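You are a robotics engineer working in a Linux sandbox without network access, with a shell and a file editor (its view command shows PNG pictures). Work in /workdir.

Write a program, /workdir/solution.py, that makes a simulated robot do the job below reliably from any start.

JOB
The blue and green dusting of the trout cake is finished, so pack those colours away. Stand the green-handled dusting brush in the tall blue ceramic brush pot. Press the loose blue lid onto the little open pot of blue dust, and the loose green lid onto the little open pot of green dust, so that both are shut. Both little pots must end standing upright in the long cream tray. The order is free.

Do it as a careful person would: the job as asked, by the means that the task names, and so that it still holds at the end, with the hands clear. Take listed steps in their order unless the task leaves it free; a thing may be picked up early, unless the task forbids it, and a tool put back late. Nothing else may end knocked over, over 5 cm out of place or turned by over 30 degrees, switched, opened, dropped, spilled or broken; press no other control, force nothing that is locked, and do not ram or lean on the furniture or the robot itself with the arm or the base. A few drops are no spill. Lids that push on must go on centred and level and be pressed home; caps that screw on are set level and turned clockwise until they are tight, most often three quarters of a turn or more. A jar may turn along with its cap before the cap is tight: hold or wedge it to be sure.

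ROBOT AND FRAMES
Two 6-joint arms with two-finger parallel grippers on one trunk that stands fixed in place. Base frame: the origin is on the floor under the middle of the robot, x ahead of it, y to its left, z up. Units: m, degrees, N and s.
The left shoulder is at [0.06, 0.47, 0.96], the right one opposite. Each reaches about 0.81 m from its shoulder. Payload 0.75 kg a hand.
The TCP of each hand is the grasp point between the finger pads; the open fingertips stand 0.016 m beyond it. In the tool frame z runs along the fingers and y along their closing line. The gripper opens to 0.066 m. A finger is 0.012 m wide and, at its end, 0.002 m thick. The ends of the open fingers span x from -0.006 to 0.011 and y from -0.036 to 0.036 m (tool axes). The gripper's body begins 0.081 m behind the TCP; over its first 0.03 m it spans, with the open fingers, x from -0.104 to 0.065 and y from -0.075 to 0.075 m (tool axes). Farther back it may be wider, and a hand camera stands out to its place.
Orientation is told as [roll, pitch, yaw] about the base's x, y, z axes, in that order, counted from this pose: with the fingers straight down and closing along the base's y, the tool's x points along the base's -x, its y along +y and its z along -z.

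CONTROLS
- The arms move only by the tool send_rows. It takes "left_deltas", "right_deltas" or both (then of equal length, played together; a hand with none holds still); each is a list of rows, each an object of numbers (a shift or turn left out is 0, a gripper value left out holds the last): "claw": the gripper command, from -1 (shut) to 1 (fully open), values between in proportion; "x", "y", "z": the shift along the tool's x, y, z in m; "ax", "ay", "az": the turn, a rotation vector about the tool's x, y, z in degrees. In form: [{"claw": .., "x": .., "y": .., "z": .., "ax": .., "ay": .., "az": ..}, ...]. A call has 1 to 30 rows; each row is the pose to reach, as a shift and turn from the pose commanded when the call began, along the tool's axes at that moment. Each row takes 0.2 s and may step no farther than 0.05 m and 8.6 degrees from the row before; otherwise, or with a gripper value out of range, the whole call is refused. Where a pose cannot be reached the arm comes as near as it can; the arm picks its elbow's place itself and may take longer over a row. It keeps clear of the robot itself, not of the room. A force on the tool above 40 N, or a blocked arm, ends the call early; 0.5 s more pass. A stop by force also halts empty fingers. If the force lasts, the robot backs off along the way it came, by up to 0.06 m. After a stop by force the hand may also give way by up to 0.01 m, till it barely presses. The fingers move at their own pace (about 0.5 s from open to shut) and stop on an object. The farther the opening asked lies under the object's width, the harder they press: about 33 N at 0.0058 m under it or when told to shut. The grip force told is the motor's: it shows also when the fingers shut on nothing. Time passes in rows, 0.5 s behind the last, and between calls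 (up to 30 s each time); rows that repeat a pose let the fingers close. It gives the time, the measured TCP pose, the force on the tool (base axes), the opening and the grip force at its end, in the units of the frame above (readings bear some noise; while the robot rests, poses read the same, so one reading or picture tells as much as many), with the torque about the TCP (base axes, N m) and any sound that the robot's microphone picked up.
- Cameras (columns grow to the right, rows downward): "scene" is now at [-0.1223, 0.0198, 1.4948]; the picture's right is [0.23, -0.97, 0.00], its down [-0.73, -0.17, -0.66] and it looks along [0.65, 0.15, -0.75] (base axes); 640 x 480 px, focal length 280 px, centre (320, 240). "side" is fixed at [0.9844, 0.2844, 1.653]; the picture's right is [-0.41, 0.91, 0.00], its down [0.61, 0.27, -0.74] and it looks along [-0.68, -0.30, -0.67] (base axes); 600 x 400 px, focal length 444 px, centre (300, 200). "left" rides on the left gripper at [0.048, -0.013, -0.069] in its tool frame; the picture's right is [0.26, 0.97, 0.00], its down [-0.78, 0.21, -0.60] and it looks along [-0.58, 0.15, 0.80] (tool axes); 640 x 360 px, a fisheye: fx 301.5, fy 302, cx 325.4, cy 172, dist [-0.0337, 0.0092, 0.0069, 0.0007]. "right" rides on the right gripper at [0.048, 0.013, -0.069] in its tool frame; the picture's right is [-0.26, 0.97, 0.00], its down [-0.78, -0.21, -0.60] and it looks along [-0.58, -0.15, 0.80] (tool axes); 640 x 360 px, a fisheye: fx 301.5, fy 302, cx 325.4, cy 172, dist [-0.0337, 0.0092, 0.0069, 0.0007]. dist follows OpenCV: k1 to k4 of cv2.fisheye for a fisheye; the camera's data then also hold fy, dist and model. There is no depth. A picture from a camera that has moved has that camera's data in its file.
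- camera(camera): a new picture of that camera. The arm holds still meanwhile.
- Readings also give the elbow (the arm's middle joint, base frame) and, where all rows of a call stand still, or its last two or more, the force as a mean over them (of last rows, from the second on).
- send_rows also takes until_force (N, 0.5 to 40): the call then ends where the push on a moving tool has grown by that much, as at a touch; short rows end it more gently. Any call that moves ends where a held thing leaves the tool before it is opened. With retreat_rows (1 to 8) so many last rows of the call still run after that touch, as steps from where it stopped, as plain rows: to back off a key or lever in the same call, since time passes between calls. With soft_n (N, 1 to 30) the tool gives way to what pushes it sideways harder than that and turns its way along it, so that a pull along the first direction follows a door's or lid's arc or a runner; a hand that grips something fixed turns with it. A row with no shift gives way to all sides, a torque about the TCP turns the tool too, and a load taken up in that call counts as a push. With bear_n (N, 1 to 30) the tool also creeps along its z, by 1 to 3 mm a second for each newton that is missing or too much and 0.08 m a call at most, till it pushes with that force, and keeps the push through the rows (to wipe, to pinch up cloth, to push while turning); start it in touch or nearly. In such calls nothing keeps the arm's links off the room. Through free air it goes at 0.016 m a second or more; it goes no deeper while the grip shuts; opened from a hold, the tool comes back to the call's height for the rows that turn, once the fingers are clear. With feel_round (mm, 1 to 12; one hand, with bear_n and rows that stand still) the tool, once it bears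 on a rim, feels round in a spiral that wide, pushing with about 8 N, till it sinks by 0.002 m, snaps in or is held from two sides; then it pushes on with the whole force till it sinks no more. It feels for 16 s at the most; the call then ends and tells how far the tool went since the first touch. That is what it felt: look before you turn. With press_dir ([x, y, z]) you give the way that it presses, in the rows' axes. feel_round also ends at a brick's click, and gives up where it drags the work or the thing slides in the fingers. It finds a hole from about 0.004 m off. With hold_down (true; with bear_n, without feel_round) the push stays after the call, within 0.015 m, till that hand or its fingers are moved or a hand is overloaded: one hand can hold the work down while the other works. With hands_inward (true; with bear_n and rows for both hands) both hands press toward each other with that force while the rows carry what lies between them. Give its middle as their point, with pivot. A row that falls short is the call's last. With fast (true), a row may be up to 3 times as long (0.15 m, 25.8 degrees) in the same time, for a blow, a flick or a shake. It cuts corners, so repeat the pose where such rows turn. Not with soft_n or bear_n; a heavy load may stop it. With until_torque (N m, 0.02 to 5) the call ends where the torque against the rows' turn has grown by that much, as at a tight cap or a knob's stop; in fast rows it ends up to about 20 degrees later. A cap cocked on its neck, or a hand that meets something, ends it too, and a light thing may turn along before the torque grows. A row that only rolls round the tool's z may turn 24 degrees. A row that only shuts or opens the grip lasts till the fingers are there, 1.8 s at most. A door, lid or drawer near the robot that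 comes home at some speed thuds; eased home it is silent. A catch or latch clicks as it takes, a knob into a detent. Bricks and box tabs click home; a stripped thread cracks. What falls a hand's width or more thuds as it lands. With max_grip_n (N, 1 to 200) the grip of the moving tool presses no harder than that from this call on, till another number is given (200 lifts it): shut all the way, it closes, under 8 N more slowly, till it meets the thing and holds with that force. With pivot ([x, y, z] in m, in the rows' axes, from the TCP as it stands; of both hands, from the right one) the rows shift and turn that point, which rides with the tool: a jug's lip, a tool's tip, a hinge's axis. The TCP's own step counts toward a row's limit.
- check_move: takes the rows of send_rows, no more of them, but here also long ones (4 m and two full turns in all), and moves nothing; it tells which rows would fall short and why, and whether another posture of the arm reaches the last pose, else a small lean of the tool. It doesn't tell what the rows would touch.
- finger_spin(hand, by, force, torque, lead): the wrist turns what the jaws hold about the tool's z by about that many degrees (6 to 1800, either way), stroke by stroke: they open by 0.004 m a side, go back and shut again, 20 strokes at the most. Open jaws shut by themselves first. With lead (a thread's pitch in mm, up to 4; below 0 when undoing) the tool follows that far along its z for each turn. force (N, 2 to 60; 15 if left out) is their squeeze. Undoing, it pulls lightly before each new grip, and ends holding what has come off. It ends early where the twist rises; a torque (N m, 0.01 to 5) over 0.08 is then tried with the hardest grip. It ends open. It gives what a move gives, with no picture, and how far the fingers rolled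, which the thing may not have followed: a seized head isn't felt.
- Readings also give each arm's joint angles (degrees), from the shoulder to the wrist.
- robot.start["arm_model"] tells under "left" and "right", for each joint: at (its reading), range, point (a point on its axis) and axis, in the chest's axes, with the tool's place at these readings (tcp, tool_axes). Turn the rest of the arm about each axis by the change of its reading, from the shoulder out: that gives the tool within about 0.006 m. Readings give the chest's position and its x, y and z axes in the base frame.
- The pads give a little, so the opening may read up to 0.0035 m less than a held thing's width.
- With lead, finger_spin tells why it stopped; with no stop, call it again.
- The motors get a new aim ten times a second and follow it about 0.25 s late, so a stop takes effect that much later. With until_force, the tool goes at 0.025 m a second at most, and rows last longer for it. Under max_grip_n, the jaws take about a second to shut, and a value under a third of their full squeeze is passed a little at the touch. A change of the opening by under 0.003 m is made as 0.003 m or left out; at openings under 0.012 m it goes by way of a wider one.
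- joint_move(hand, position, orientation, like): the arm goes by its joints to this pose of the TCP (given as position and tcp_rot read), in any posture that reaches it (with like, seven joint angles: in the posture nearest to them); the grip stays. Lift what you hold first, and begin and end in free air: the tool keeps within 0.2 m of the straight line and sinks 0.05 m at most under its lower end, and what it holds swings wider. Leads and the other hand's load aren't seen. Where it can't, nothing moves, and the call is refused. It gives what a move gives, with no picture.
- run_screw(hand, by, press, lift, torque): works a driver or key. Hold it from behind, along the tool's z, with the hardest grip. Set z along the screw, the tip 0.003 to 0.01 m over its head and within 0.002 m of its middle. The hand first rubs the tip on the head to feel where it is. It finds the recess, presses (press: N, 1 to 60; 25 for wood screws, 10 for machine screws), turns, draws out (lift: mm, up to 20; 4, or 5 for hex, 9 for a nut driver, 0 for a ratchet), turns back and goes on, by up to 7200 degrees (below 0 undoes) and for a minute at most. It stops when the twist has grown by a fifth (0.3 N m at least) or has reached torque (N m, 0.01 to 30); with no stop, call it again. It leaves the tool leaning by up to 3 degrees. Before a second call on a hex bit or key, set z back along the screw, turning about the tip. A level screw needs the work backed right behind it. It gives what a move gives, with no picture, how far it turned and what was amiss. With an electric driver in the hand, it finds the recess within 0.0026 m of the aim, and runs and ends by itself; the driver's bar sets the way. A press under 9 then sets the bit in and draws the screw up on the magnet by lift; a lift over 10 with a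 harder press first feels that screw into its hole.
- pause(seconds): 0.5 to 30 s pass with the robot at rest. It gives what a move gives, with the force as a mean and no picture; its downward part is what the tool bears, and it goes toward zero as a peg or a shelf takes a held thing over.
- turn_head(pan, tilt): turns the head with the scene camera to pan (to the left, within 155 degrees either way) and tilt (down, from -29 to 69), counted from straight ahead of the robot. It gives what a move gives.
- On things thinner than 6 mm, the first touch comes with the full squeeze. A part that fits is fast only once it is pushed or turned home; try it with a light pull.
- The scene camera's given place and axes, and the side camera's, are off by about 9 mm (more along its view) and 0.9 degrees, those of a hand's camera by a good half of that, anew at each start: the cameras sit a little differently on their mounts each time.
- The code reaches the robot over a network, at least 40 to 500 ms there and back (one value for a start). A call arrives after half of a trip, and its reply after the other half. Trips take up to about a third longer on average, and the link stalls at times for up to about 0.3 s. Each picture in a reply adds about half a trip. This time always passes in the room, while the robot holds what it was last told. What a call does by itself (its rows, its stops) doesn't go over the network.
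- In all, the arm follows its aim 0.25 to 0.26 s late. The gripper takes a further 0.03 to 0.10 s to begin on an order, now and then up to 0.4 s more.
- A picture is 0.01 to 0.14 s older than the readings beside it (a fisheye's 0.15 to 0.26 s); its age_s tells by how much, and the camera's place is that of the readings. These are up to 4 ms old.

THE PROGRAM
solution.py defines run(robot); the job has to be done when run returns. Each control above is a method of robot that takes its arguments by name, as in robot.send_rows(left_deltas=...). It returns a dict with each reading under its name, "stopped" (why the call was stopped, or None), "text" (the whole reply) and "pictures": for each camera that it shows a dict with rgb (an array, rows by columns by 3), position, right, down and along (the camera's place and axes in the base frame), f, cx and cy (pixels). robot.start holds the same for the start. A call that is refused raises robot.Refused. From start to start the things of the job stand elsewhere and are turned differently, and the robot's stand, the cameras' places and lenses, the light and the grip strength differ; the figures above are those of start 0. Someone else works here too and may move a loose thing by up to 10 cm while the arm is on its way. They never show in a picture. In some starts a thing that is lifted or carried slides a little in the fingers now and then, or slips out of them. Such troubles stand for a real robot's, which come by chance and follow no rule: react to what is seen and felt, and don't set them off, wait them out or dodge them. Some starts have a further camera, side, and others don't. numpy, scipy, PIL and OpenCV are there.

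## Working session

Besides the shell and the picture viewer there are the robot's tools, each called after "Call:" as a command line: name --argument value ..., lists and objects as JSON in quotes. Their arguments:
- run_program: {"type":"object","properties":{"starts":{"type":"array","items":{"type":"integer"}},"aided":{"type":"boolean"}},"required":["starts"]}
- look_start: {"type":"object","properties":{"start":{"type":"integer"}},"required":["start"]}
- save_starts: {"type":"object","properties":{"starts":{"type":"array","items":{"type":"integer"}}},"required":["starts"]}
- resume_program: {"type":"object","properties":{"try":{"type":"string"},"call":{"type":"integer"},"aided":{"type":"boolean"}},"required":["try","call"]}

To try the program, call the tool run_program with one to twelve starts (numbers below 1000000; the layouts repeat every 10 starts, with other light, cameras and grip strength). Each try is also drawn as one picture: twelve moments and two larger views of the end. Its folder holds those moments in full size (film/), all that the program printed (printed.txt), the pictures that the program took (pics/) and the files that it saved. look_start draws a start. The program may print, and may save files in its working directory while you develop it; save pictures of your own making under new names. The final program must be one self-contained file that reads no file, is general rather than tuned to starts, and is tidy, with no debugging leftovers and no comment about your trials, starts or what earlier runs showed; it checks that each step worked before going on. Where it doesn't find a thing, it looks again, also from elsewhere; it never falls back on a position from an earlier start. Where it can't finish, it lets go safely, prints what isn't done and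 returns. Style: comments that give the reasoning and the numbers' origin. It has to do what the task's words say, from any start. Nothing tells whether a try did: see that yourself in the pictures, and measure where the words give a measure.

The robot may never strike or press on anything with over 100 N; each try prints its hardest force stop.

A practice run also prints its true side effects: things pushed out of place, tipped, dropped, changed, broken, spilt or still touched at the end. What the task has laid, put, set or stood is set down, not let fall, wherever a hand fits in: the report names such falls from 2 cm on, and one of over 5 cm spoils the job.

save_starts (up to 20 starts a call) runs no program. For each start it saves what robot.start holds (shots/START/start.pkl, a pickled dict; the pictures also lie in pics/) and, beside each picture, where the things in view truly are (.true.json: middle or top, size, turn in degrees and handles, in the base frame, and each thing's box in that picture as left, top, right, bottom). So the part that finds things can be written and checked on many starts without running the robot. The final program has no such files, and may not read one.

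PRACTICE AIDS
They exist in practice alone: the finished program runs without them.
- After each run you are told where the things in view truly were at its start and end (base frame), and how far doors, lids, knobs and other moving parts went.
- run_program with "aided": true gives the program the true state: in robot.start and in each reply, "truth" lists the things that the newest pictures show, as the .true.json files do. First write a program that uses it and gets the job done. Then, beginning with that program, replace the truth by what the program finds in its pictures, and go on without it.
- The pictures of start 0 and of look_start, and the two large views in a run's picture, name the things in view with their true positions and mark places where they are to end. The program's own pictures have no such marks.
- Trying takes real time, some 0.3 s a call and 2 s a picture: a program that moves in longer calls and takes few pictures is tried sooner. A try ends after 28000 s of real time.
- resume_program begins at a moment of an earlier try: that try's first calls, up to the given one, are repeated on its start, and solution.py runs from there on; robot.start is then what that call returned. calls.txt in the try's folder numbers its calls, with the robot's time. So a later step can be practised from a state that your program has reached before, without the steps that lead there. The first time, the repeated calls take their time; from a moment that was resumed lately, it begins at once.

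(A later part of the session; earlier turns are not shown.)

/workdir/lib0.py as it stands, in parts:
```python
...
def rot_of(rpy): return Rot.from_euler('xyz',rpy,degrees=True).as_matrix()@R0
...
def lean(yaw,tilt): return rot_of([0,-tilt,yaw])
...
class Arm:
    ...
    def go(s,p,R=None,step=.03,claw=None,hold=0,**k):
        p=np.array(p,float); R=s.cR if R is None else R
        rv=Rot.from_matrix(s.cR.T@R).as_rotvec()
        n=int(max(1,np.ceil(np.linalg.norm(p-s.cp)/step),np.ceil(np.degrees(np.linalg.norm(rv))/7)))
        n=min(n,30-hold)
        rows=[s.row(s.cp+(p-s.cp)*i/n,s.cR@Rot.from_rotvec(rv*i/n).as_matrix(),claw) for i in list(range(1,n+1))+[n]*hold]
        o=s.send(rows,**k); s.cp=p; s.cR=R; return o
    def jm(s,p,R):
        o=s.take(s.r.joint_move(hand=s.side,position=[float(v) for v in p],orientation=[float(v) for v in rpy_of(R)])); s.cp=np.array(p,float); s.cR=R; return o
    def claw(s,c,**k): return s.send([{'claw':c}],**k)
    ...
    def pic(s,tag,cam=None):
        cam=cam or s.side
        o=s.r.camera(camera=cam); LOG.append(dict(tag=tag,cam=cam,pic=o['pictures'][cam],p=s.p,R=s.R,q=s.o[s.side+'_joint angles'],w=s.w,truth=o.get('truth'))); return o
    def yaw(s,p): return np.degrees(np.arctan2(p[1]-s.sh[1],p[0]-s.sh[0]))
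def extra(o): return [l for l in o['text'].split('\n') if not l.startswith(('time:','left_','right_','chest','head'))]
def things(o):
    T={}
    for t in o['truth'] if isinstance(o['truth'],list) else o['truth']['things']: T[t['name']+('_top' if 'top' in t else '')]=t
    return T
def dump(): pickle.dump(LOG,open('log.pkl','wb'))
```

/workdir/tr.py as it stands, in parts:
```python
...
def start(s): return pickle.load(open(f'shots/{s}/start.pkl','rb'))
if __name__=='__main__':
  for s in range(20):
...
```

```bash
cd /workdir; sed -i "s/'left_','right_','chest'/'left','right','chest'/" lib0.py; tail -n +23 runs/003_start0/printed.txt | cut -d'"' -f1 | sed 's/ w 0.0661.*//'; ls runs/003_start0 runs/003_start0/pics | head -50
cat > mont.py <<'E'
import sys,pickle,cv2,numpy as np
def mont(ims,cols,out,tags=None):
    h=max(i.shape[0] for i in ims); w=max(i.shape[1] for i in ims); rows=-(-len(ims)//cols)
    M=np.zeros((rows*h,cols*w,3),np.uint8)
    for k,i in enumerate(ims):
        if i.ndim==2: i=np.dstack([i]*3)
        M[k//cols*h:k//cols*h+i.shape[0],k%cols*w:k%cols*w+i.shape[1]]=i
        if tags: cv2.putText(M,str(tags[k]),(k%cols*w+5,k//cols*h+16),0,.55,(255,0,0),2)
    cv2.imwrite(out,M[...,::-1])
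if __name__=='__main__':
    L=pickle.load(open(sys.argv[1]+'/log.pkl','rb'))
    idx=eval(sys.argv[2]) if len(sys.argv)>2 else range(len(L))
    mont([L[i]['pic']['rgb'] for i in idx],3,'pics/m.png',[f"{i} {L[i]['tag']}" for i in idx])
E
python3 mont.py runs/003_start0
```

```text
head pan, tilt: [13.2, 48.4] ['stopped', 'text', 'time', 'left_position', 'left_tcp_rot', 'left_force', 'left_mean force', 'left_moment', 'left_gripper_width', 'left_finger_force', 'left_joint angles', 'left_elbow', 'right_position', 'right_tcp_rot', 'right_force', 'right_mean force', 'right_moment', 'right_gripper_width', 'right_finger_force', 'right_joint angles', 'right_elbow', 
taken ['stopped', 'text', 'taken', 'truth', 'pictures']
half t 2.3 p [0.2841 0.3074 1.1917] err mm [0. 0. 0.] deg [0. 0. 0.] F [-2.3  2.2 -4.4] w 0.0329 0.1 None [
jm t 5.2 p [0.4772 0.28   1.0946] err mm [-2.8  0.  -5.4] deg [ 0.6  1.3 -0. ] F [-19.    8.5  -9.2]
 t 6.7 p [0.581  0.2777 1.0589] err mm [-1.  -0.3 -3.1] deg [ 0.4  0.7 -0.1] F [ 1.8 -1.   7.6]
 t 8.0 p [0.5324 0.3101 0.9995] err mm [  1.4  -0.9 -20.5] deg [ 0.9  2.4 -0.1] F [16.8 -6.7  2. ]
 t 9.1 p [0.5308 0.3111 0.9766] err mm [-0.2  0.1 -8.4] deg [ 0.4  1.2 -0.1] F [ 8.5 -3.8  7.4] w 0.0659 0.1 None [
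[1, 0, 0] t 10.1 p [0.5311 0.3109 0.9766] err mm [-0.9 -0.1 -8.4] deg [ 0.4  1.  -0.2] F [ 4.9 -2.7  6. ] w 0.0659 0.0 None [
[1, 0, 0] t 10.9 p [0.5311 0.3109 0.9766] err mm [-1.9 -0.1 -8.4] deg [ 0.4  1.  -0.2] F [ 0.4 -1.8  2.5] w 0.0659 0.0 None [
[1, 0, 0] t 11.8 p [0.5311 0.3109 0.9766] err mm [-2.9 -0.1 -8.4] deg [ 0.4  1.  -0.2] F [-9.1  2.4 -0.5] w 0.0659 0.0 None [
[1, 0, 0] t 12.6 p [0.5313 0.3111 0.9768] err mm [-3.7  0.1 -8.2] deg [ 0.4  1.  -0.2] F [-14.3   3.2  -2.9]
[2, 0, 0] t 13.4 p [0.5341 0.3113 0.9784] err mm [-2.9  0.3 -6.6] deg [ 0.3  0.8 -0.1] F [-15.    4.   -4.5]
[-1, 0, 0] t 14.2 p [0.5343 0.3115 0.9784] err mm [-1.7  0.5 -6.6] deg [ 0.3  0.8 -0.1] F [-9.1  2.7 -2.5]
[-1, 0, 0] t 14.9 p [0.5343 0.3115 0.9784] err mm [-0.7  0.5 -6.6] deg [ 0.3  0.8 -0.1] F [-5.2  0.6 -0.4]
[-1, 0, 0] t 15.7 p [0.5343 0.3115 0.9784] err mm [ 0.3  0.5 -6.6] deg [ 0.3  0.8 -0.1] F [0.8 0.4 3. ]
[-1, 0, 0] t 16.5 p [0.5339 0.3116 0.9779] err mm [ 0.9  0.6 -7.1] deg [ 0.3  0.8 -0.1] F [ 9.  -3.6  5.5]
[-2, 0, 0] t 17.3 p [0.5329 0.3119 0.9774] err mm [ 1.9  0.9 -7.6] deg [ 0.4  0.7 -0.2] F [14.  -4.4  8.4]
[0, 1, 0] t 18.1 p [0.5328 0.312  0.9774] err mm [ 1.8  0.  -7.6] deg [ 0.4  0.7 -0.2] F [12.7 -4.   7.7]
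[0, 1, 0] t 18.9 p [0.5324 0.3121 0.9774] err mm [ 1.4 -0.9 -7.6] deg [ 0.4  0.7 -0.3] F [12.1 -5.2  6.1] w 0.0659 0.0 None [
[0, 2, 0] t 19.6 p [0.5315 0.3126 0.9774] err mm [ 0.5 -2.4 -7.6] deg [ 0.4  0.8 -0.6] F [13.3 -5.6  7.8] w 0.0659 0.0 None [
[0, 2, 0] t 20.4 p [0.531  0.3131 0.9774] err mm [ 0.  -3.9 -7.6] deg [ 0.2  0.9 -0.6] F [11. -7.  6.] w 0.0655 0.0 None [
[0, 2, 0] t 21.2 p [0.5302 0.3134 0.9773] err mm [-0.8 -5.6 -7.7] deg [ 0.1  0.9 -0.7] F [13.6 -7.8  6.8] w 0.0655 0.1 None [
[0, -2, 0] t 22.0 p [0.5302 0.3135 0.9773] err mm [-0.8 -3.5 -7.7] deg [ 0.1  0.9 -0.7] F [ 5.2 -3.5  5.2] w 0.0655 0.1 None [
[0, -2, 0] t 22.8 p [0.5301 0.3134 0.9772] err mm [-0.9 -1.6 -7.8] deg [ 0.3  1.  -0.6] F [ 4.7 -2.   4. ] w 0.0657 0.0 None [
[0, -2, 0] t 23.6 p [0.5301 0.3133 0.9772] err mm [-0.9  0.3 -7.8] deg [ 0.4  0.9 -0.7] F [-1.2  0.7  2.4] w 0.0659 0.0 None [
[0, -2, 0] t 24.3 p [0.5301 0.3132 0.9772] err mm [-0.9  2.2 -7.8] deg [ 0.6  0.8 -0.6] F [-1.4  1.9  1.8]
[0, 0, 2] t 25.1 p [0.5301 0.3132 0.9772] err mm [-0.9  2.2 -9.8] deg [ 0.6  0.8 -0.5] F [-1.8  0.8  1.8]
[0, 0, 2] t 25.9 p [0.5298 0.3132 0.9773] err mm [ -1.2   2.2 -11.7] deg [ 0.6  1.  -0.5] F [-4.9  2.1 -3.2]
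[0, 0, 2] t 26.7 p [0.5288 0.3132 0.9783] err mm [ -2.2   2.2 -12.7] deg [ 0.5  1.4 -0.2] F [-7.8  4.3 -4.3]
[0, 0, 2] t 27.5 p [0.5289 0.3132 0.9797] err mm [ -2.1   2.2 -13.3] deg [ 0.5  1.4 -0.2] F [-9.9  3.6 -6.9]
[0, 0, 2] t 28.2 p [0.5284 0.3128 0.9801] err mm [ -2.6   1.8 -14.9] deg [ 0.6  1.6 -0.1] F [-8.5  3.1 -5.8]
[0, 0, 2] t 29.0 p [0.529  0.3127 0.9822] err mm [ -2.    1.7 -14.8] deg [ 0.6  1.6 -0.1] F [-7.5  3.3 -6.4]
[0, 0, 2] t 29.8 p [0.5291 0.3126 0.9829] err mm [ -1.9   1.6 -16.1] deg [ 0.6  1.7 -0.1] F [-7.5  2.8 -6.2]
[0, 0, -2] t 30.6 p [0.5291 0.3126 0.9832] err mm [ -1.9   1.6 -13.8] deg [ 0.6  1.7 -0.1] F [-4.8  1.1 -3. ]
[0, 0, -2] t 31.4 p [0.5294 0.3125 0.9834] err mm [ -1.6   1.5 -11.6] deg [ 0.6  1.6 -0.1] F [ 1.6 -0.2  0.9]
[0, 0, -2] t 32.1 p [0.5305 0.312  0.9841] err mm [-0.5  1.  -8.9] deg [ 0.4  1.2 -0.1] F [ 5.9 -1.2  4.2]
[0, 0, -2] t 32.9 p [0.5302 0.3121 0.9822] err mm [-0.8  1.1 -8.8] deg [ 0.4  1.2 -0.1] F [ 8.2 -1.5  5.5]
[0, 0, -2] t 33.7 p [0.5306 0.312  0.982 ] err mm [-0.4  1.  -7. ] deg [ 0.4  1.  -0.1] F [ 6.4 -2.7  4.5]
[0, 0, -2] t 34.5 p [0.5303 0.3122 0.98  ] err mm [-0.7  1.2 -7. ] deg [ 0.4  1.  -0.1] F [ 6.6 -1.3  5.4]
 t 37.1 p [0.6178 0.1929 1.0314] err mm [ -1.2   0.9 -10.6] deg [0.4 0.9 0. ] F [-24.   11.6  -8.8]
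 t 38.2 p [0.6196 0.1923 0.9919] err mm [  0.6   0.3 -15.1] deg [0.7 1.4 0. ] F [13.3 -5.2  5.8]
 t 40.3 p [0.6398 0.2394 1.0226] err mm [-1.2 -0.6 -7.4] deg [0.5 0.8 0.3] F [ 7.3 -2.8  6.3]
 t 43.7 p [0.4365 0.1964 1.0898] err mm [  6.5  -3.6 -20.2] deg [1.2 1.6 0.1] F [ 20.3 -14.8   9.6]
 t 45.2 p [0.3529 0.1585 1.0638] err mm [  2.9  -1.5 -16.2] deg [1.7 1.6 0.1] F [ 14.  -14.8   7.2]
runs/003_start0:
calls.txt
film
film.png
log.pkl
pics
printed.txt
solution.py

runs/003_start0/pics:
000_left.json
000_left.png
000_right.json
000_right.png
000_scene.json
000_scene.png
000_side.json
000_side.png
002_left.json
002_left.png
004_left.json
004_left.png
008_left.json
008_left.png
010_left.json
010_left.png
012_left.json
012_left.png
014_left.json
014_left.png
015_side.json
015_side.png
055_left.json
055_left.png
058_left.json
058_left.png
059_side.json
059_side.png
062_left.json
062_left.png
066_left.json
066_left.png
068_left.json
068_left.png
```

View /workdir/pics/m.png

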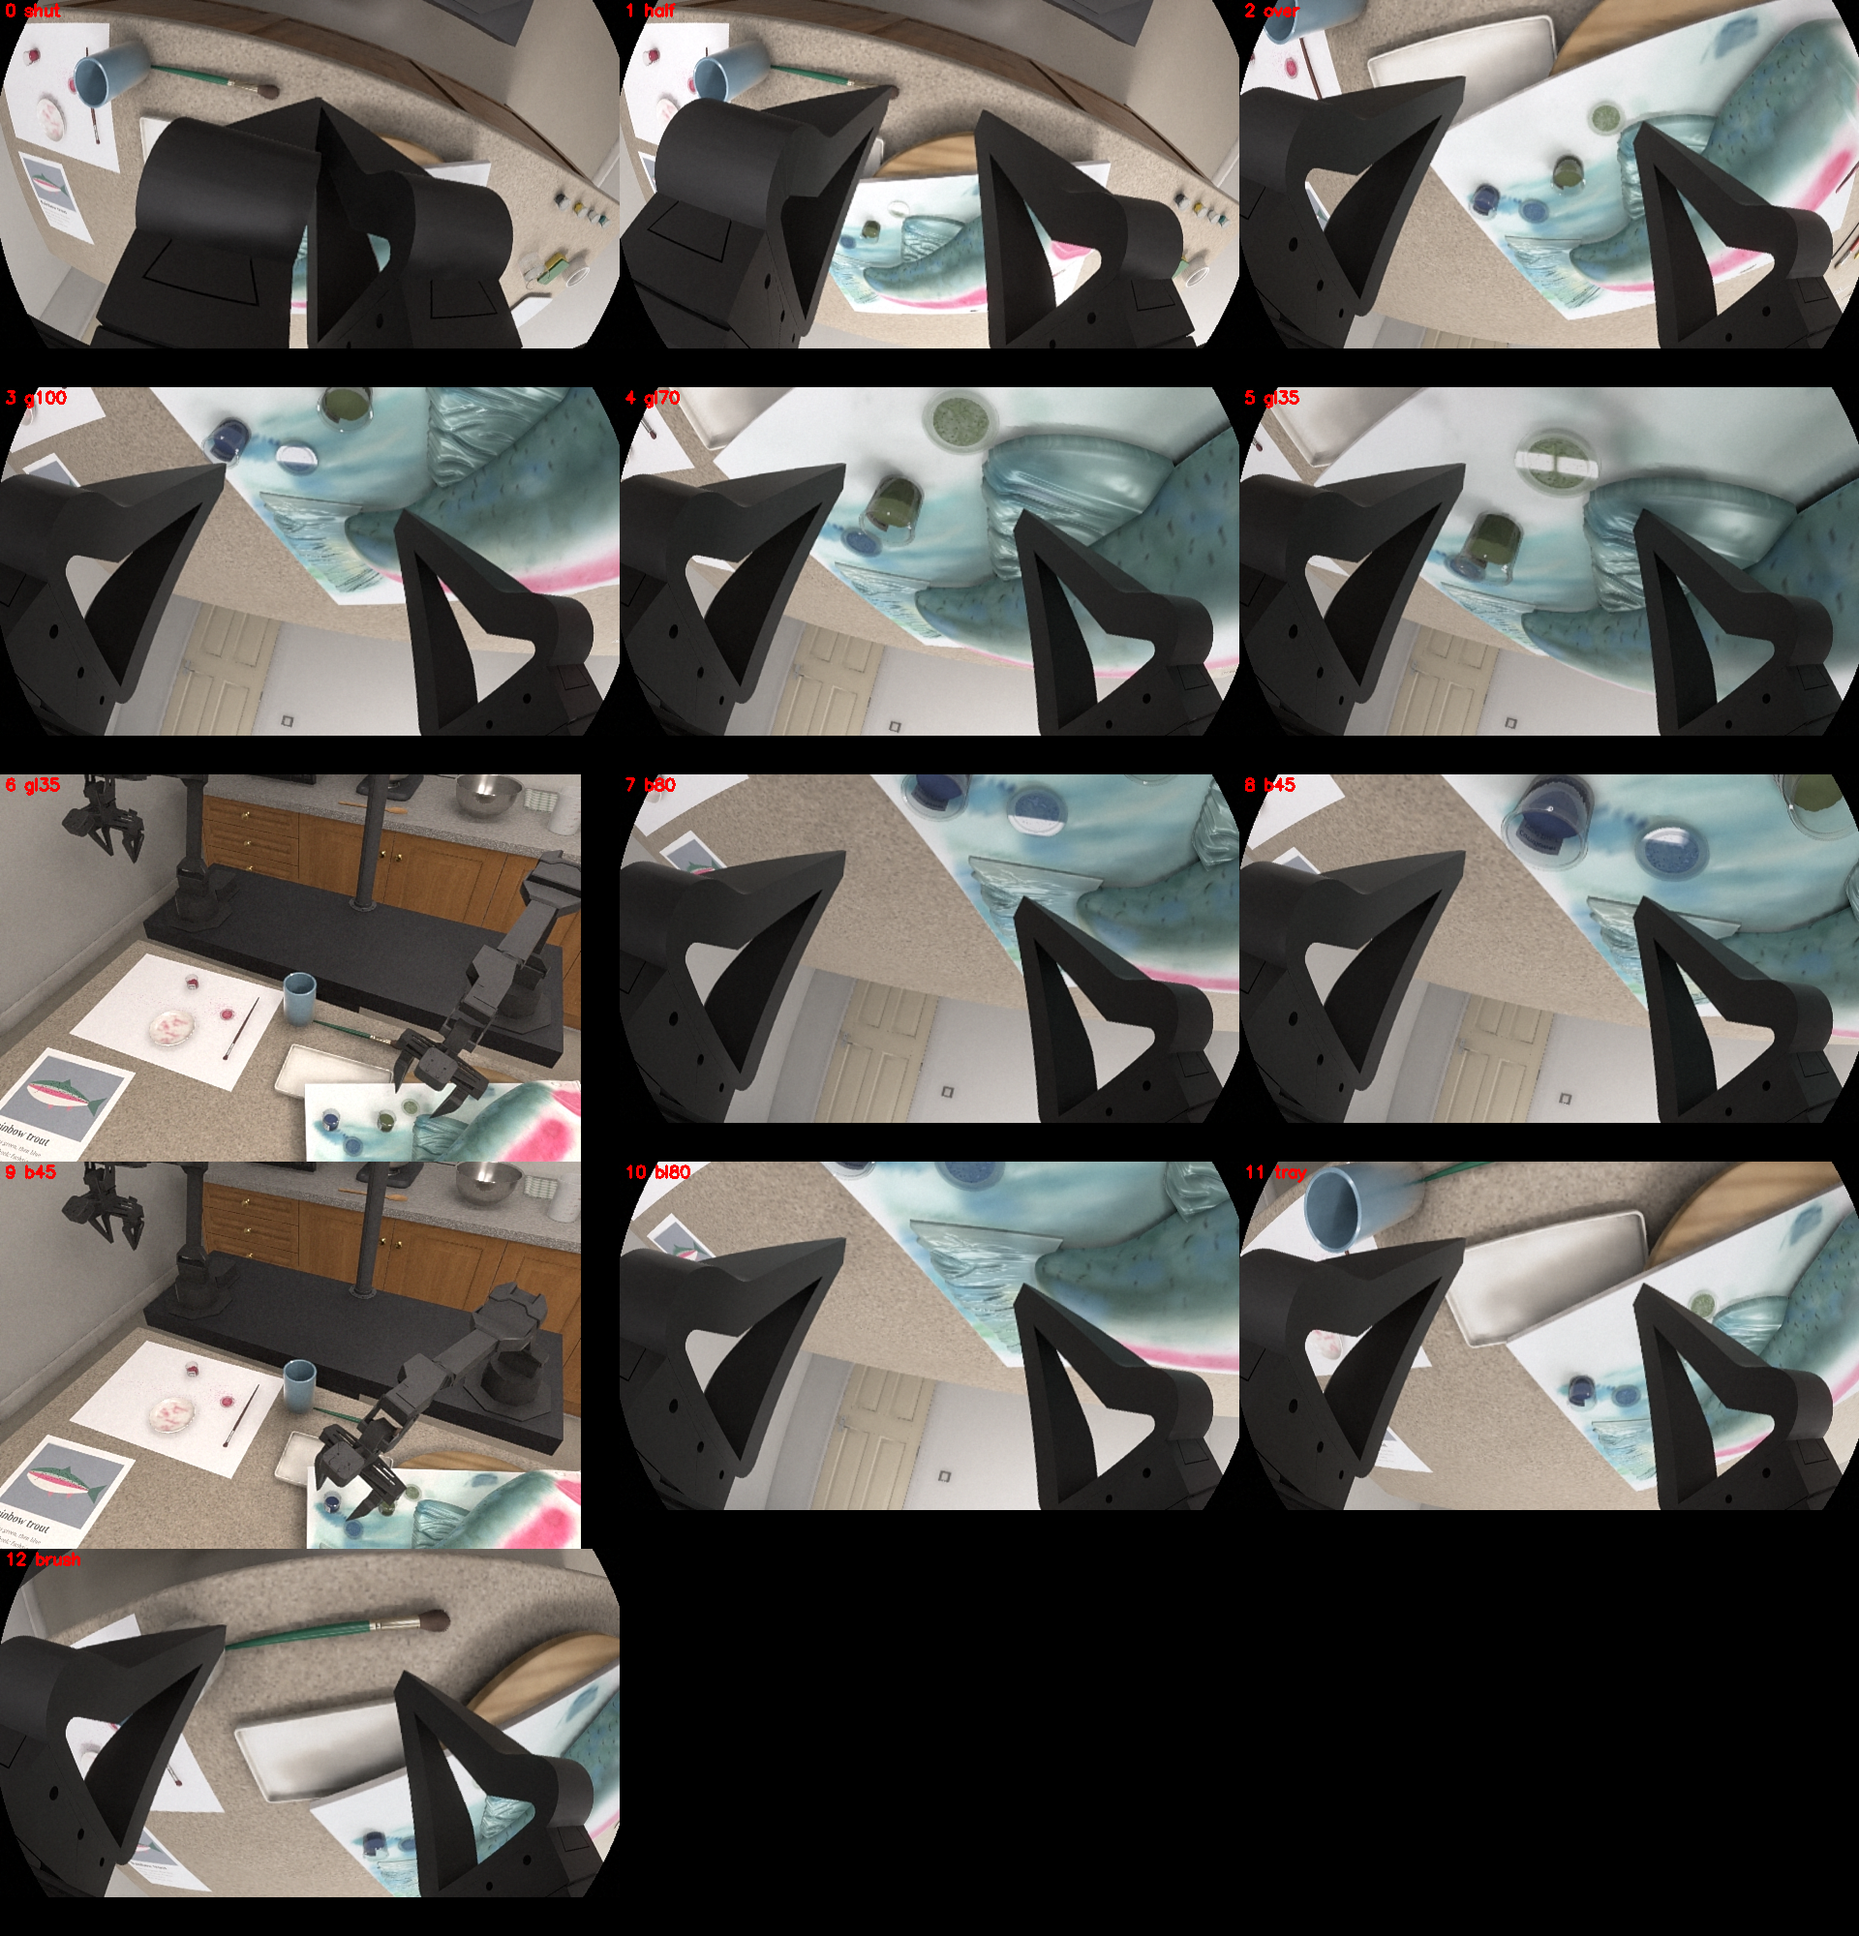

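```bash
cd /workdir; cat > cam.py <<'E'
import numpy as np, cv2
from scipy.spatial.transform import Rotation as Rot
def axes(p):
    A=np.array([p['right'],p['down'],p['along']]).T
    u,_,v=np.linalg.svd(A); return u@v
def projc(p,X):
    X=np.asarray(X,float)
    if p.get('model')=='fisheye':
        r=np.hypot(X[...,0],X[...,1])+1e-12; th=np.arctan2(r,X[...,2]); k=p['dist']; t2=th*th
        d=th*(1+t2*(k[0]+t2*(k[1]+t2*(k[2]+t2*k[3]))))/r
        return np.stack([p['cx']+p['f']*d*X[...,0],p['cy']+p['fy']*d*X[...,1]],-1)
    return np.stack([p['cx']+p['f']*X[...,0]/X[...,2],p['cy']+p['f']*X[...,1]/X[...,2]],-1)
def proj(p,X,A=None,c=None):
    A=axes(p) if A is None else A; c=p['position'] if c is None else c
    return projc(p,(np.asarray(X)-c)@A)
def rayc(p,uv):
    uv=np.asarray(uv,float); x=(uv[...,0]-p['cx'])/p['f']; y=(uv[...,1]-p['cy'])/p.get('fy',p['f'])
    if p.get('model')=='fisheye':
        d=np.hypot(x,y)+1e-12; th=d.copy(); k=p['dist']
        for _ in range(8):
            t2=th*th; th=d/(1+t2*(k[0]+t2*(k[1]+t2*(k[2]+t2*k[3]))))
        return np.stack([np.sin(th)*x/d,np.sin(th)*y/d,np.cos(th)],-1)
    v=np.stack([x,y,np.ones_like(x)],-1); return v/np.linalg.norm(v,axis=-1,keepdims=True)
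def circ(c,r,n=48):
    a=np.linspace(0,2*np.pi,n,endpoint=False); return np.asarray(c)+r*np.c_[np.cos(a),np.sin(a),0*a]
def poly(im,uv,col,s=1,closed=True):
    cv2.polylines(im,[np.round(((uv+.5)*s-.5)*16).astype(np.int32)],closed,col,1,cv2.LINE_AA,4)
E
python3 - <<'E'
import pickle,numpy as np,cv2
from cam import *; from mont import mont; from lib0 import things
L=pickle.load(open('runs/003_start0/log.pkl','rb'))
ims=[]
for i in (2,4,8,12):
    l=L[i]; p=l['pic']; im=cv2.resize(p['rgb'],None,fx=1.5,fy=1.5,interpolation=cv2.INTER_CUBIC); T=things(l)
    for n,t in T.items():
        if 'lid' in n or n.endswith('pot'):
            for z in t['foot_top_z']: poly(im,proj(p,circ(t['centre'][:2]+[z],t['size'][0]/2)),(255,0,0),1.5)
    for y in (-.033,.033):
        X=l['p']+np.array([[-.006,y,-.02],[-.006,y,.016],[.006,y,.016],[.006,y,-.02]])@l['R'].T
        poly(im,proj(p,X),(255,255,0),1.5)
    ims.append(im)
    print(l['R'].T@(p['position']-l['p']), (l['R'].T@axes(p)).T.round(4).tolist())
mont(ims,2,'pics/m.png')
z=lambda i,x,y:cv2.resize(L[i]['pic']['rgb'][y:y+120,x:x+130],None,fx=5,fy=5,interpolation=cv2.INTER_CUBIC)
mont([z(8,255,0),z(8,380,20),z(5,265,20),z(5,200,105),z(4,215,70),z(4,290,0)],3,'pics/m1.png')
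E
```

```text
[ 0.047289   -0.01378292 -0.06838919] [[0.2565, 0.9665, -0.0001], [-0.7752, 0.2057, -0.5973], [-0.5773, 0.1533, 0.802]]
[ 0.04823198 -0.01423216 -0.06866048] [[0.2569, 0.9664, 0.0001], [-0.776, 0.2064, -0.596], [-0.576, 0.1531, 0.803]]
[ 0.04795179 -0.0139616  -0.06833073] [[0.2565, 0.9666, -0.0006], [-0.7751, 0.2053, -0.5975], [-0.5774, 0.1537, 0.8019]]
[ 0.04766495 -0.01404461 -0.06832321] [[0.2561, 0.9666, -0.0011], [-0.7759, 0.2049, -0.5966], [-0.5765, 0.1536, 0.8025]]
```

View /workdir/pics/m.png

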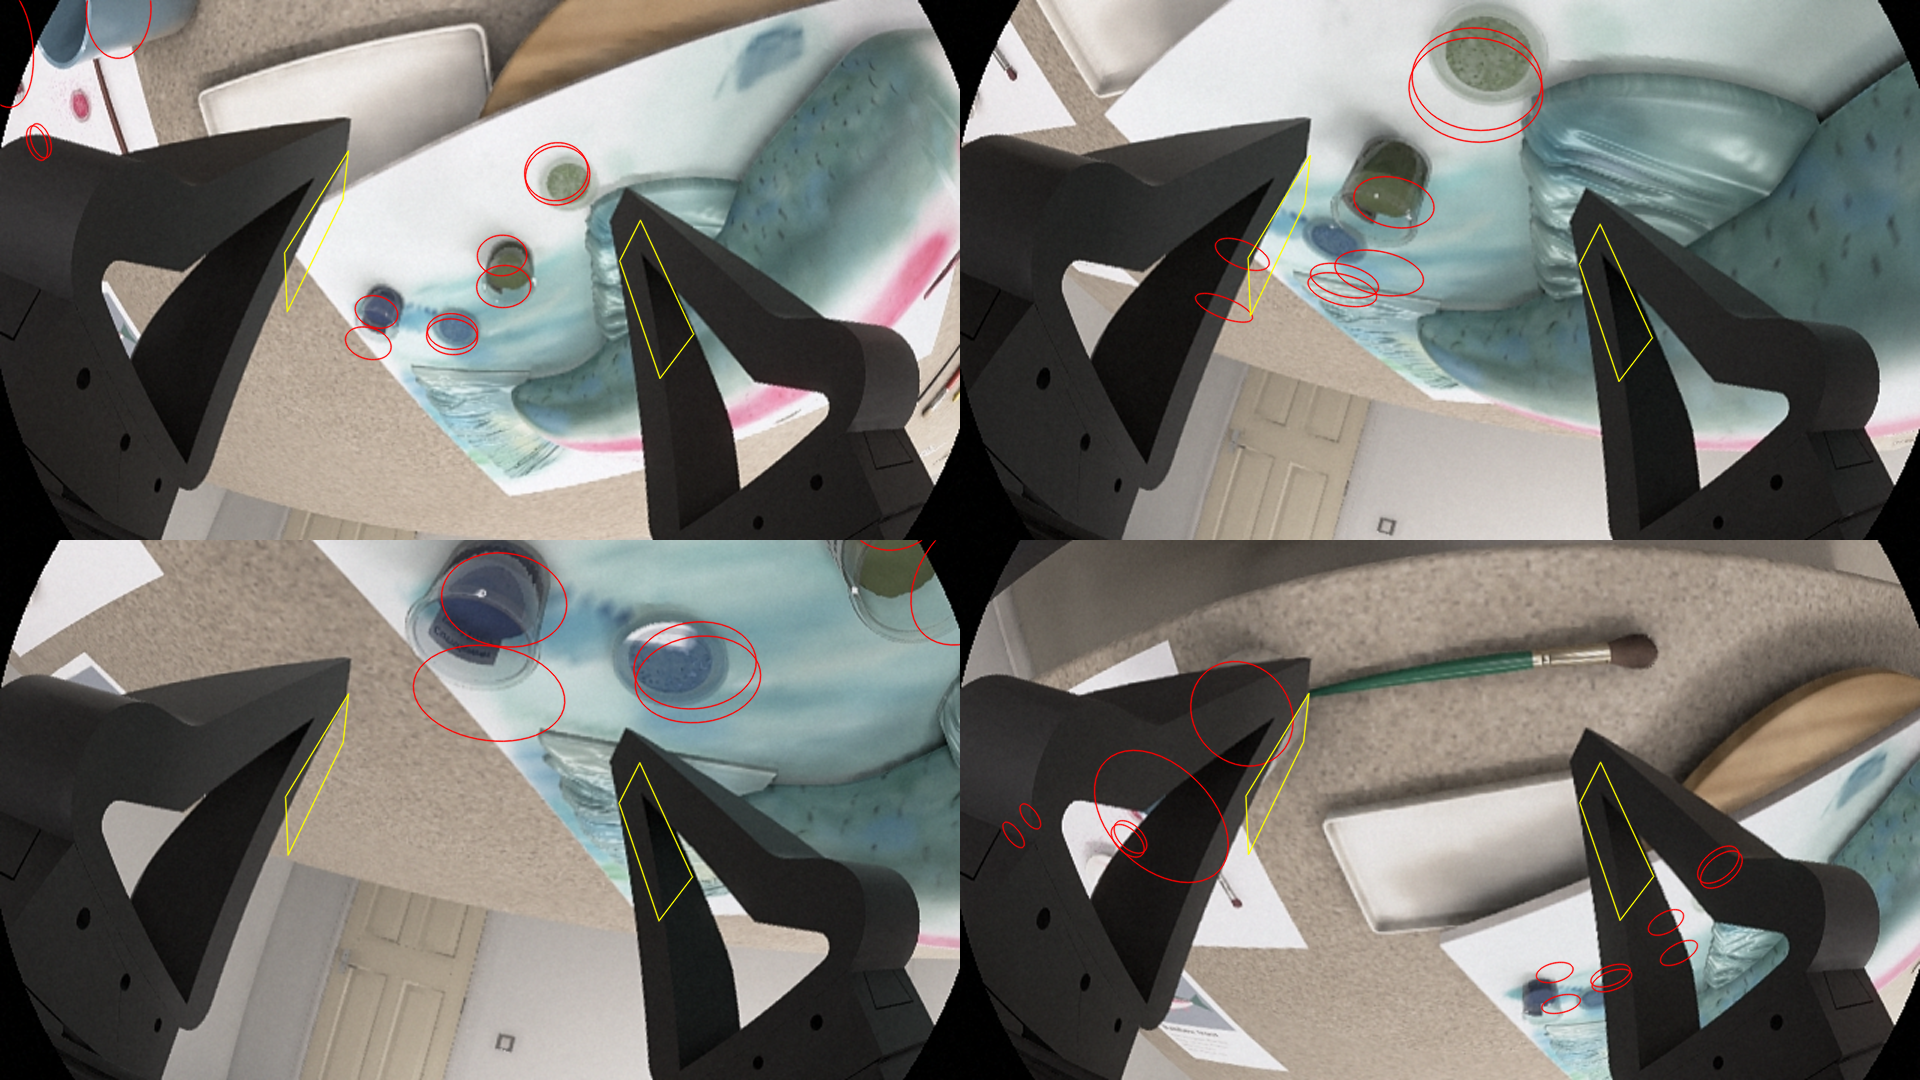

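View /workdir/pics/m1.png

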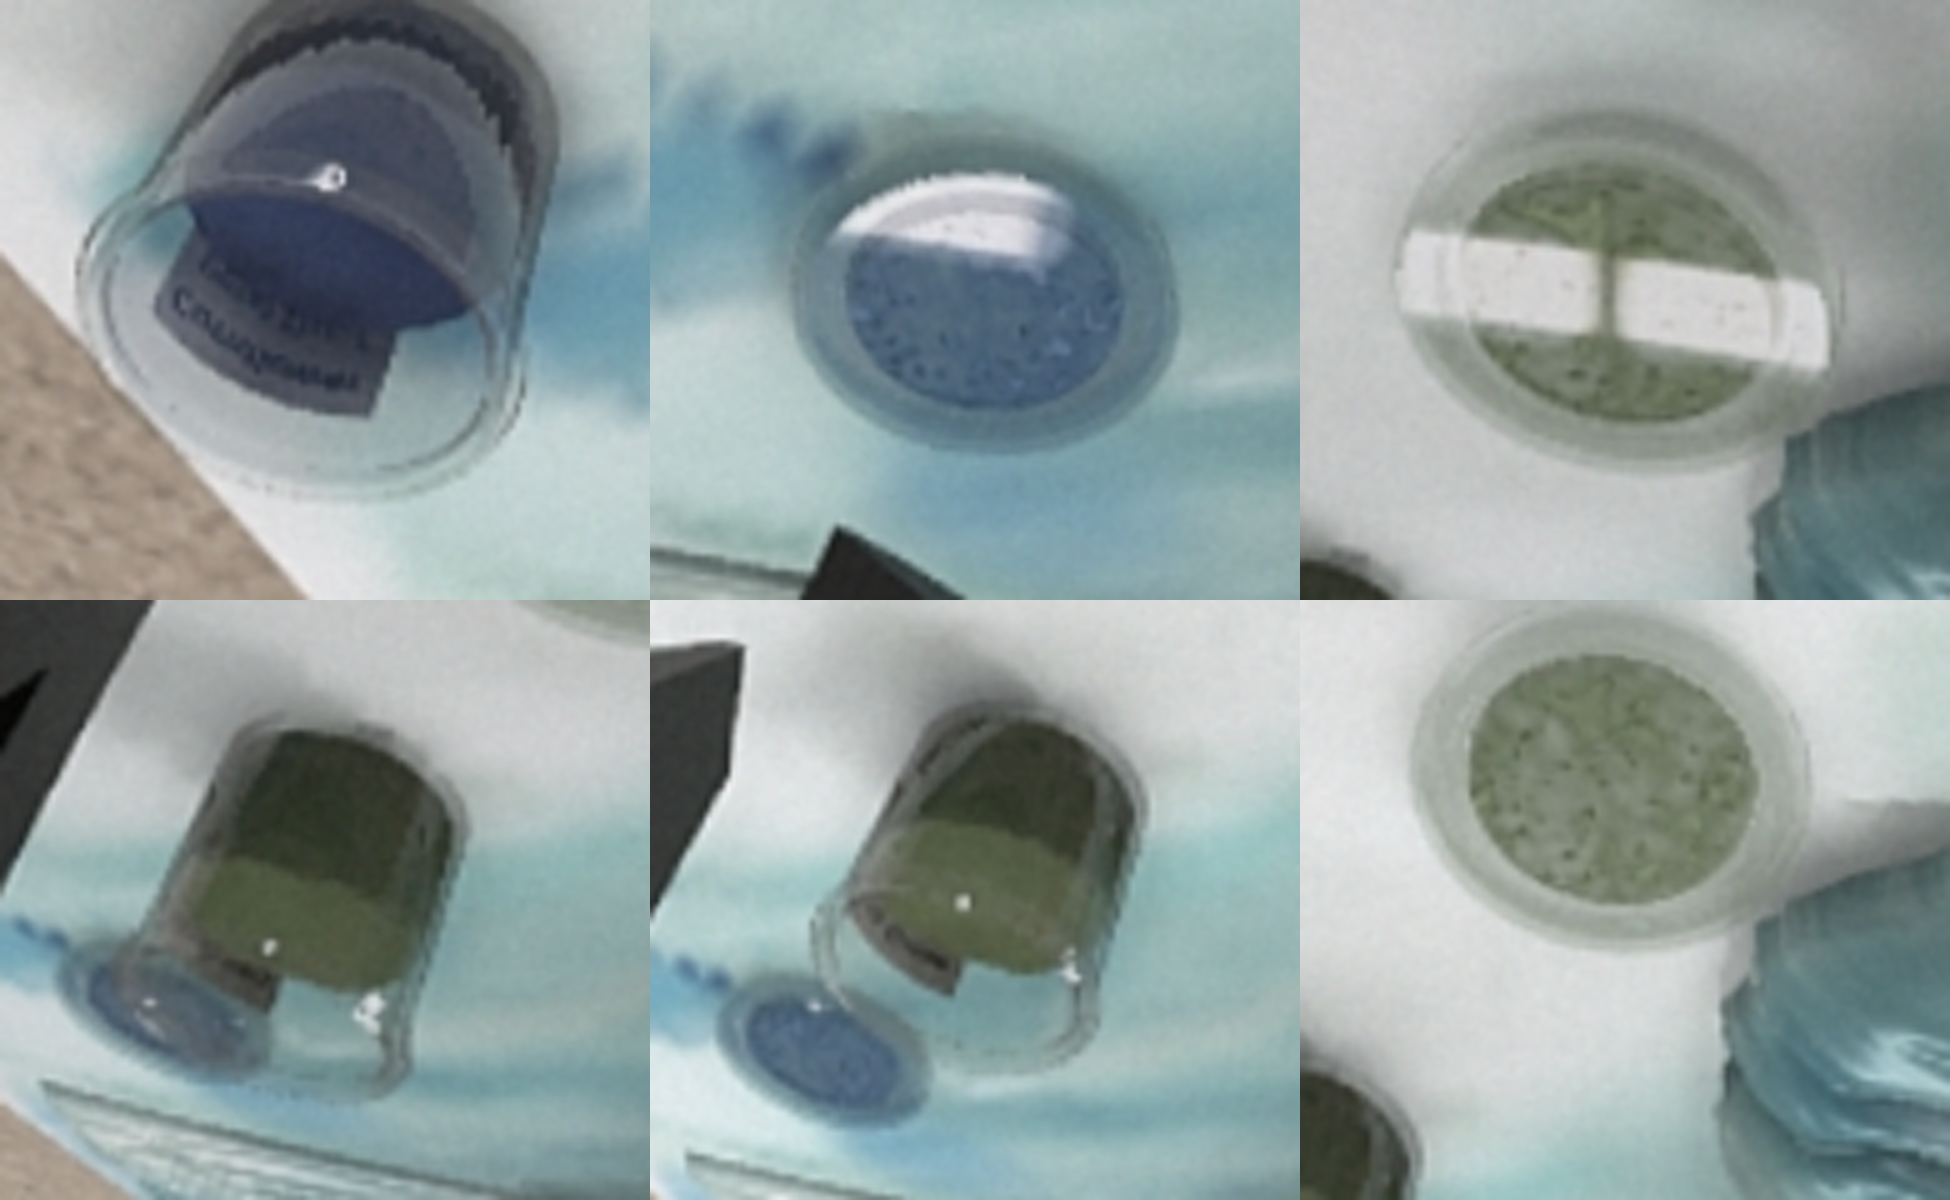

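```bash
cd /workdir; python3 - <<'E'
import pickle,numpy as np,cv2
from cam import *; from mont import mont; from lib0 import *; from tr import *
ims=[]
for side in ('left','right'):
    im=np.full((540,960,3),255,np.uint8); acc=[];accA=[]
    for s in range(20):
        d=start(s); p=d['pictures'][side]; g=cv2.GaussianBlur(p['rgb'].max(2),(0,0),1)
        R=rot_of(d[side+'_tcp_rot']); acc.append(R.T@(p['position']-d[side+'_position'])); accA.append((R.T@axes(p)).T)
        if s<10:
          cs,_=cv2.findContours((cv2.resize(g,None,fx=1.5,fy=1.5)<70).astype(np.uint8),cv2.RETR_LIST,cv2.CHAIN_APPROX_NONE)
          cv2.drawContours(im,[c for c in cs if len(c)>200],-1,tuple(int(v) for v in np.random.randint(0,220,3)),1)
    print(side,np.mean(acc,0),np.std(acc,0),np.mean(accA,0).round(4),np.std(accA,0).max())
    ims.append(im)
L=pickle.load(open('runs/003_start0/log.pkl','rb'))
for i in (1,2): ims.append(cv2.resize((255*(np.clip(L[i]['pic']['rgb']/110,0,1))**.8).astype(np.uint8),None,fx=1.5,fy=1.5,interpolation=cv2.INTER_CUBIC))
mont(ims,2,'pics/m.png')
E
```

```text
left [ 0.04757116 -0.01395467 -0.0685073 ] [0.00018578 0.00012598 0.0001664 ] [[ 0.2557  0.9668 -0.    ]
 [-0.7756  0.2051 -0.597 ]
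 [-0.5771  0.1527  0.8023]] 0.0010201239544928454
right [ 0.04725367  0.01174539 -0.06915685] [0.00014825 0.00015554 0.00010749] [[-2.561e-01  9.666e-01 -3.000e-04]
 [-7.758e-01 -2.057e-01 -5.965e-01]
 [-5.767e-01 -1.526e-01  8.026e-01]] 0.0011791788499601011
```

View /workdir/pics/m.png

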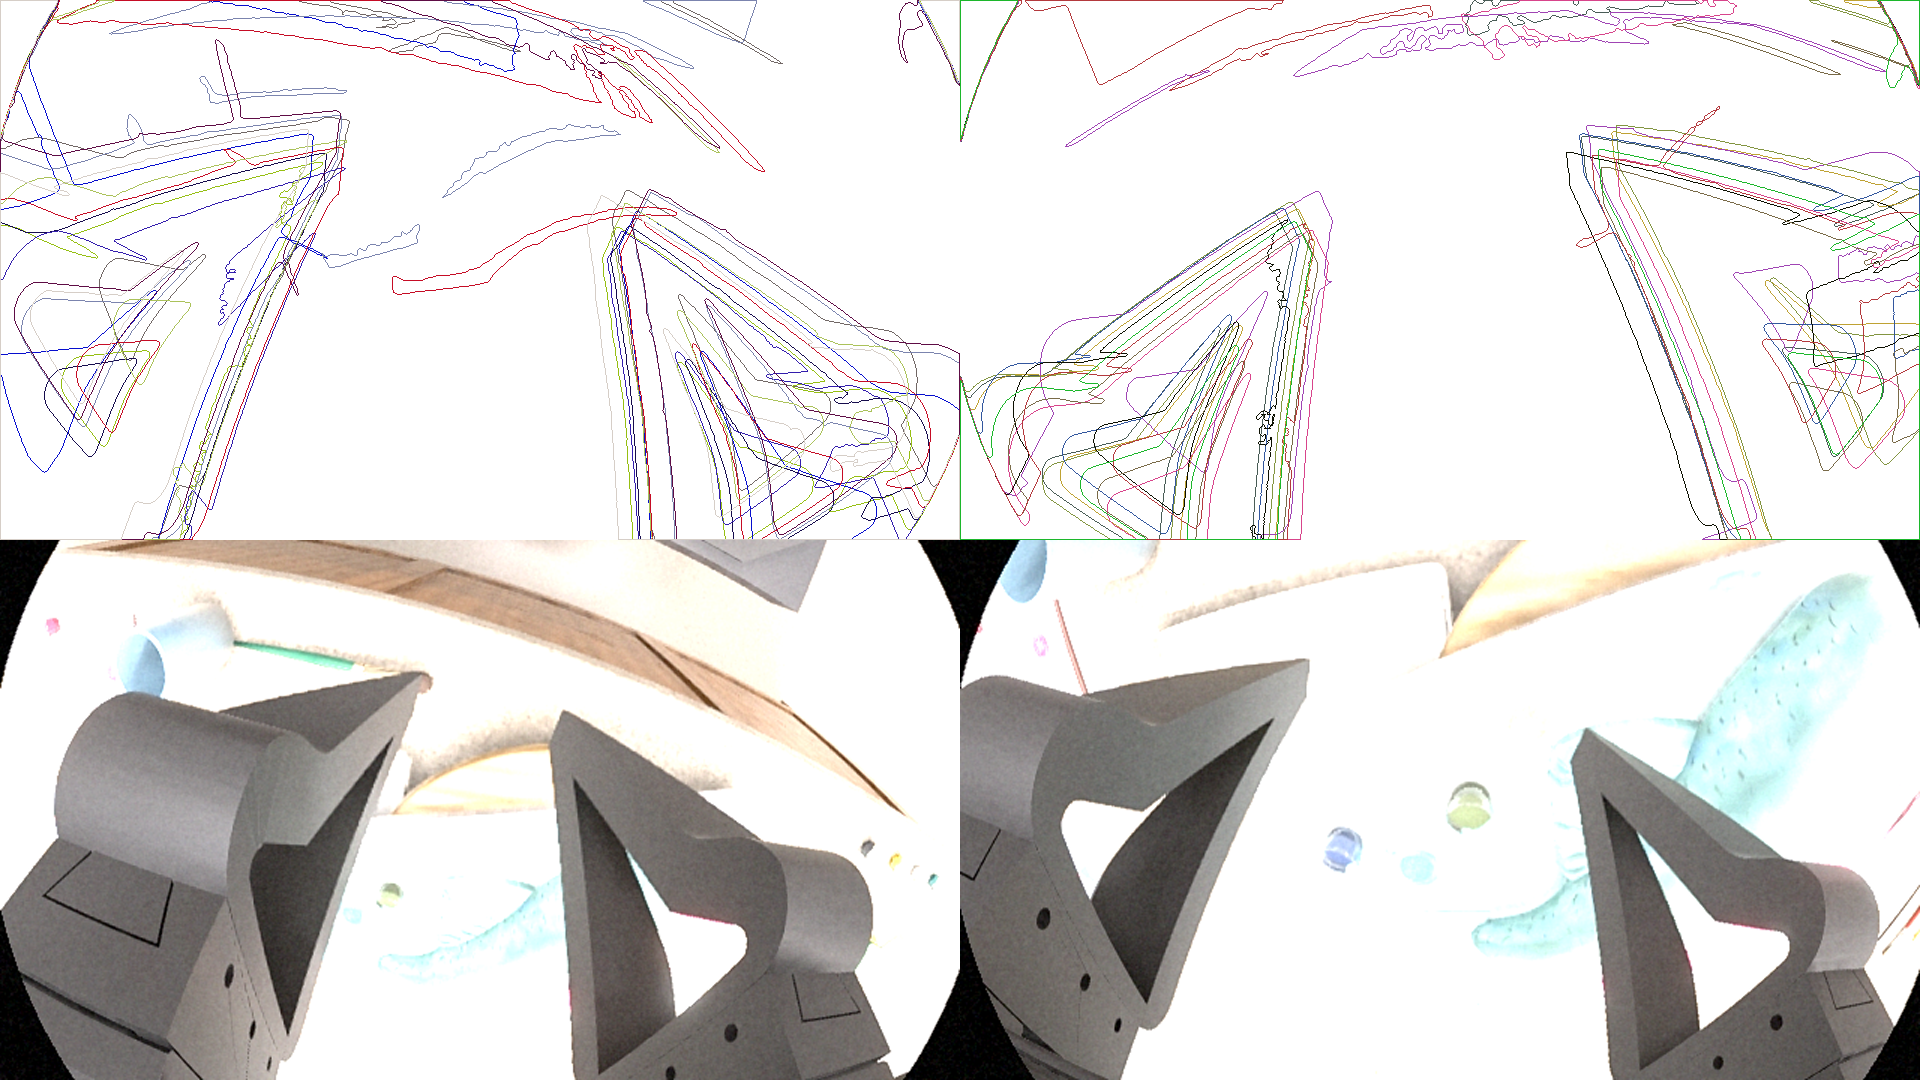

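```bash
cd /workdir; cat > e2.py <<'E'
def reach(a,p,R): return np.linalg.norm(p-.2*R[:,2]-a.sh)
def run(robot):
    T=things(robot.start)
    g=np.array(T['green dust pot']['centre']); b=np.array(T['blue dust pot']['centre']); gl=np.array(T['green pot lid']['centre'])
    a=Arm(robot,'left' if g[1]>0.03 else 'right')
    rng=np.random.default_rng(1); M=[]
    c=(g+b)/2; y=a.yaw(c); u=np.array([np.cos(np.radians(y)),np.sin(np.radians(y)),0])
    a.jm(a.sh+u*.42+[0,0,.16],lean(y,0))
    def rec(tag):
        M.append(dict(tag=tag,cp=a.cp,cR=a.cR,o={k:v for k,v in a.o.items() if k not in('pictures','truth')}))
    for cl in (1,.3,-.3,-.8):
        a.claw(cl); a.pic('claw'); rec('claw')
    a.claw(1)
    n=0
    while n<32:
        tilt=rng.uniform(0,38); d=rng.uniform(.08,.25); yy=y+rng.uniform(-25,25)
        R=lean(yy,tilt); el=np.radians(min(85,62-tilt+rng.uniform(5,20)))
        v=np.array([np.cos(np.radians(yy)),np.sin(np.radians(yy)),0])
        p=c+np.array([-.03,-.02,0])+rng.uniform(-.02,.02,3)*[1,1,0]-v*d*np.cos(el)+[0,0,d*np.sin(el)]
        if p[2]<c[2]+.105 or reach(a,p,R)>.59: continue
        a.go(p,R,hold=2); rec('pose'); a.pic('pose'); n+=1
        if n%8==0:
            for k in range(6):
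                a.go(a.cp+rng.uniform(-.008,.008,3),hold=2); rec('small')
                if k%2: a.pic('small')
    pickle.dump(M,open('moves.pkl','wb')); pickle.dump(robot.start['arm_model'],open('model.pkl','wb'))
    dump()
E
cat lib0.py e2.py > solution.py
```

```text
(no output)
```

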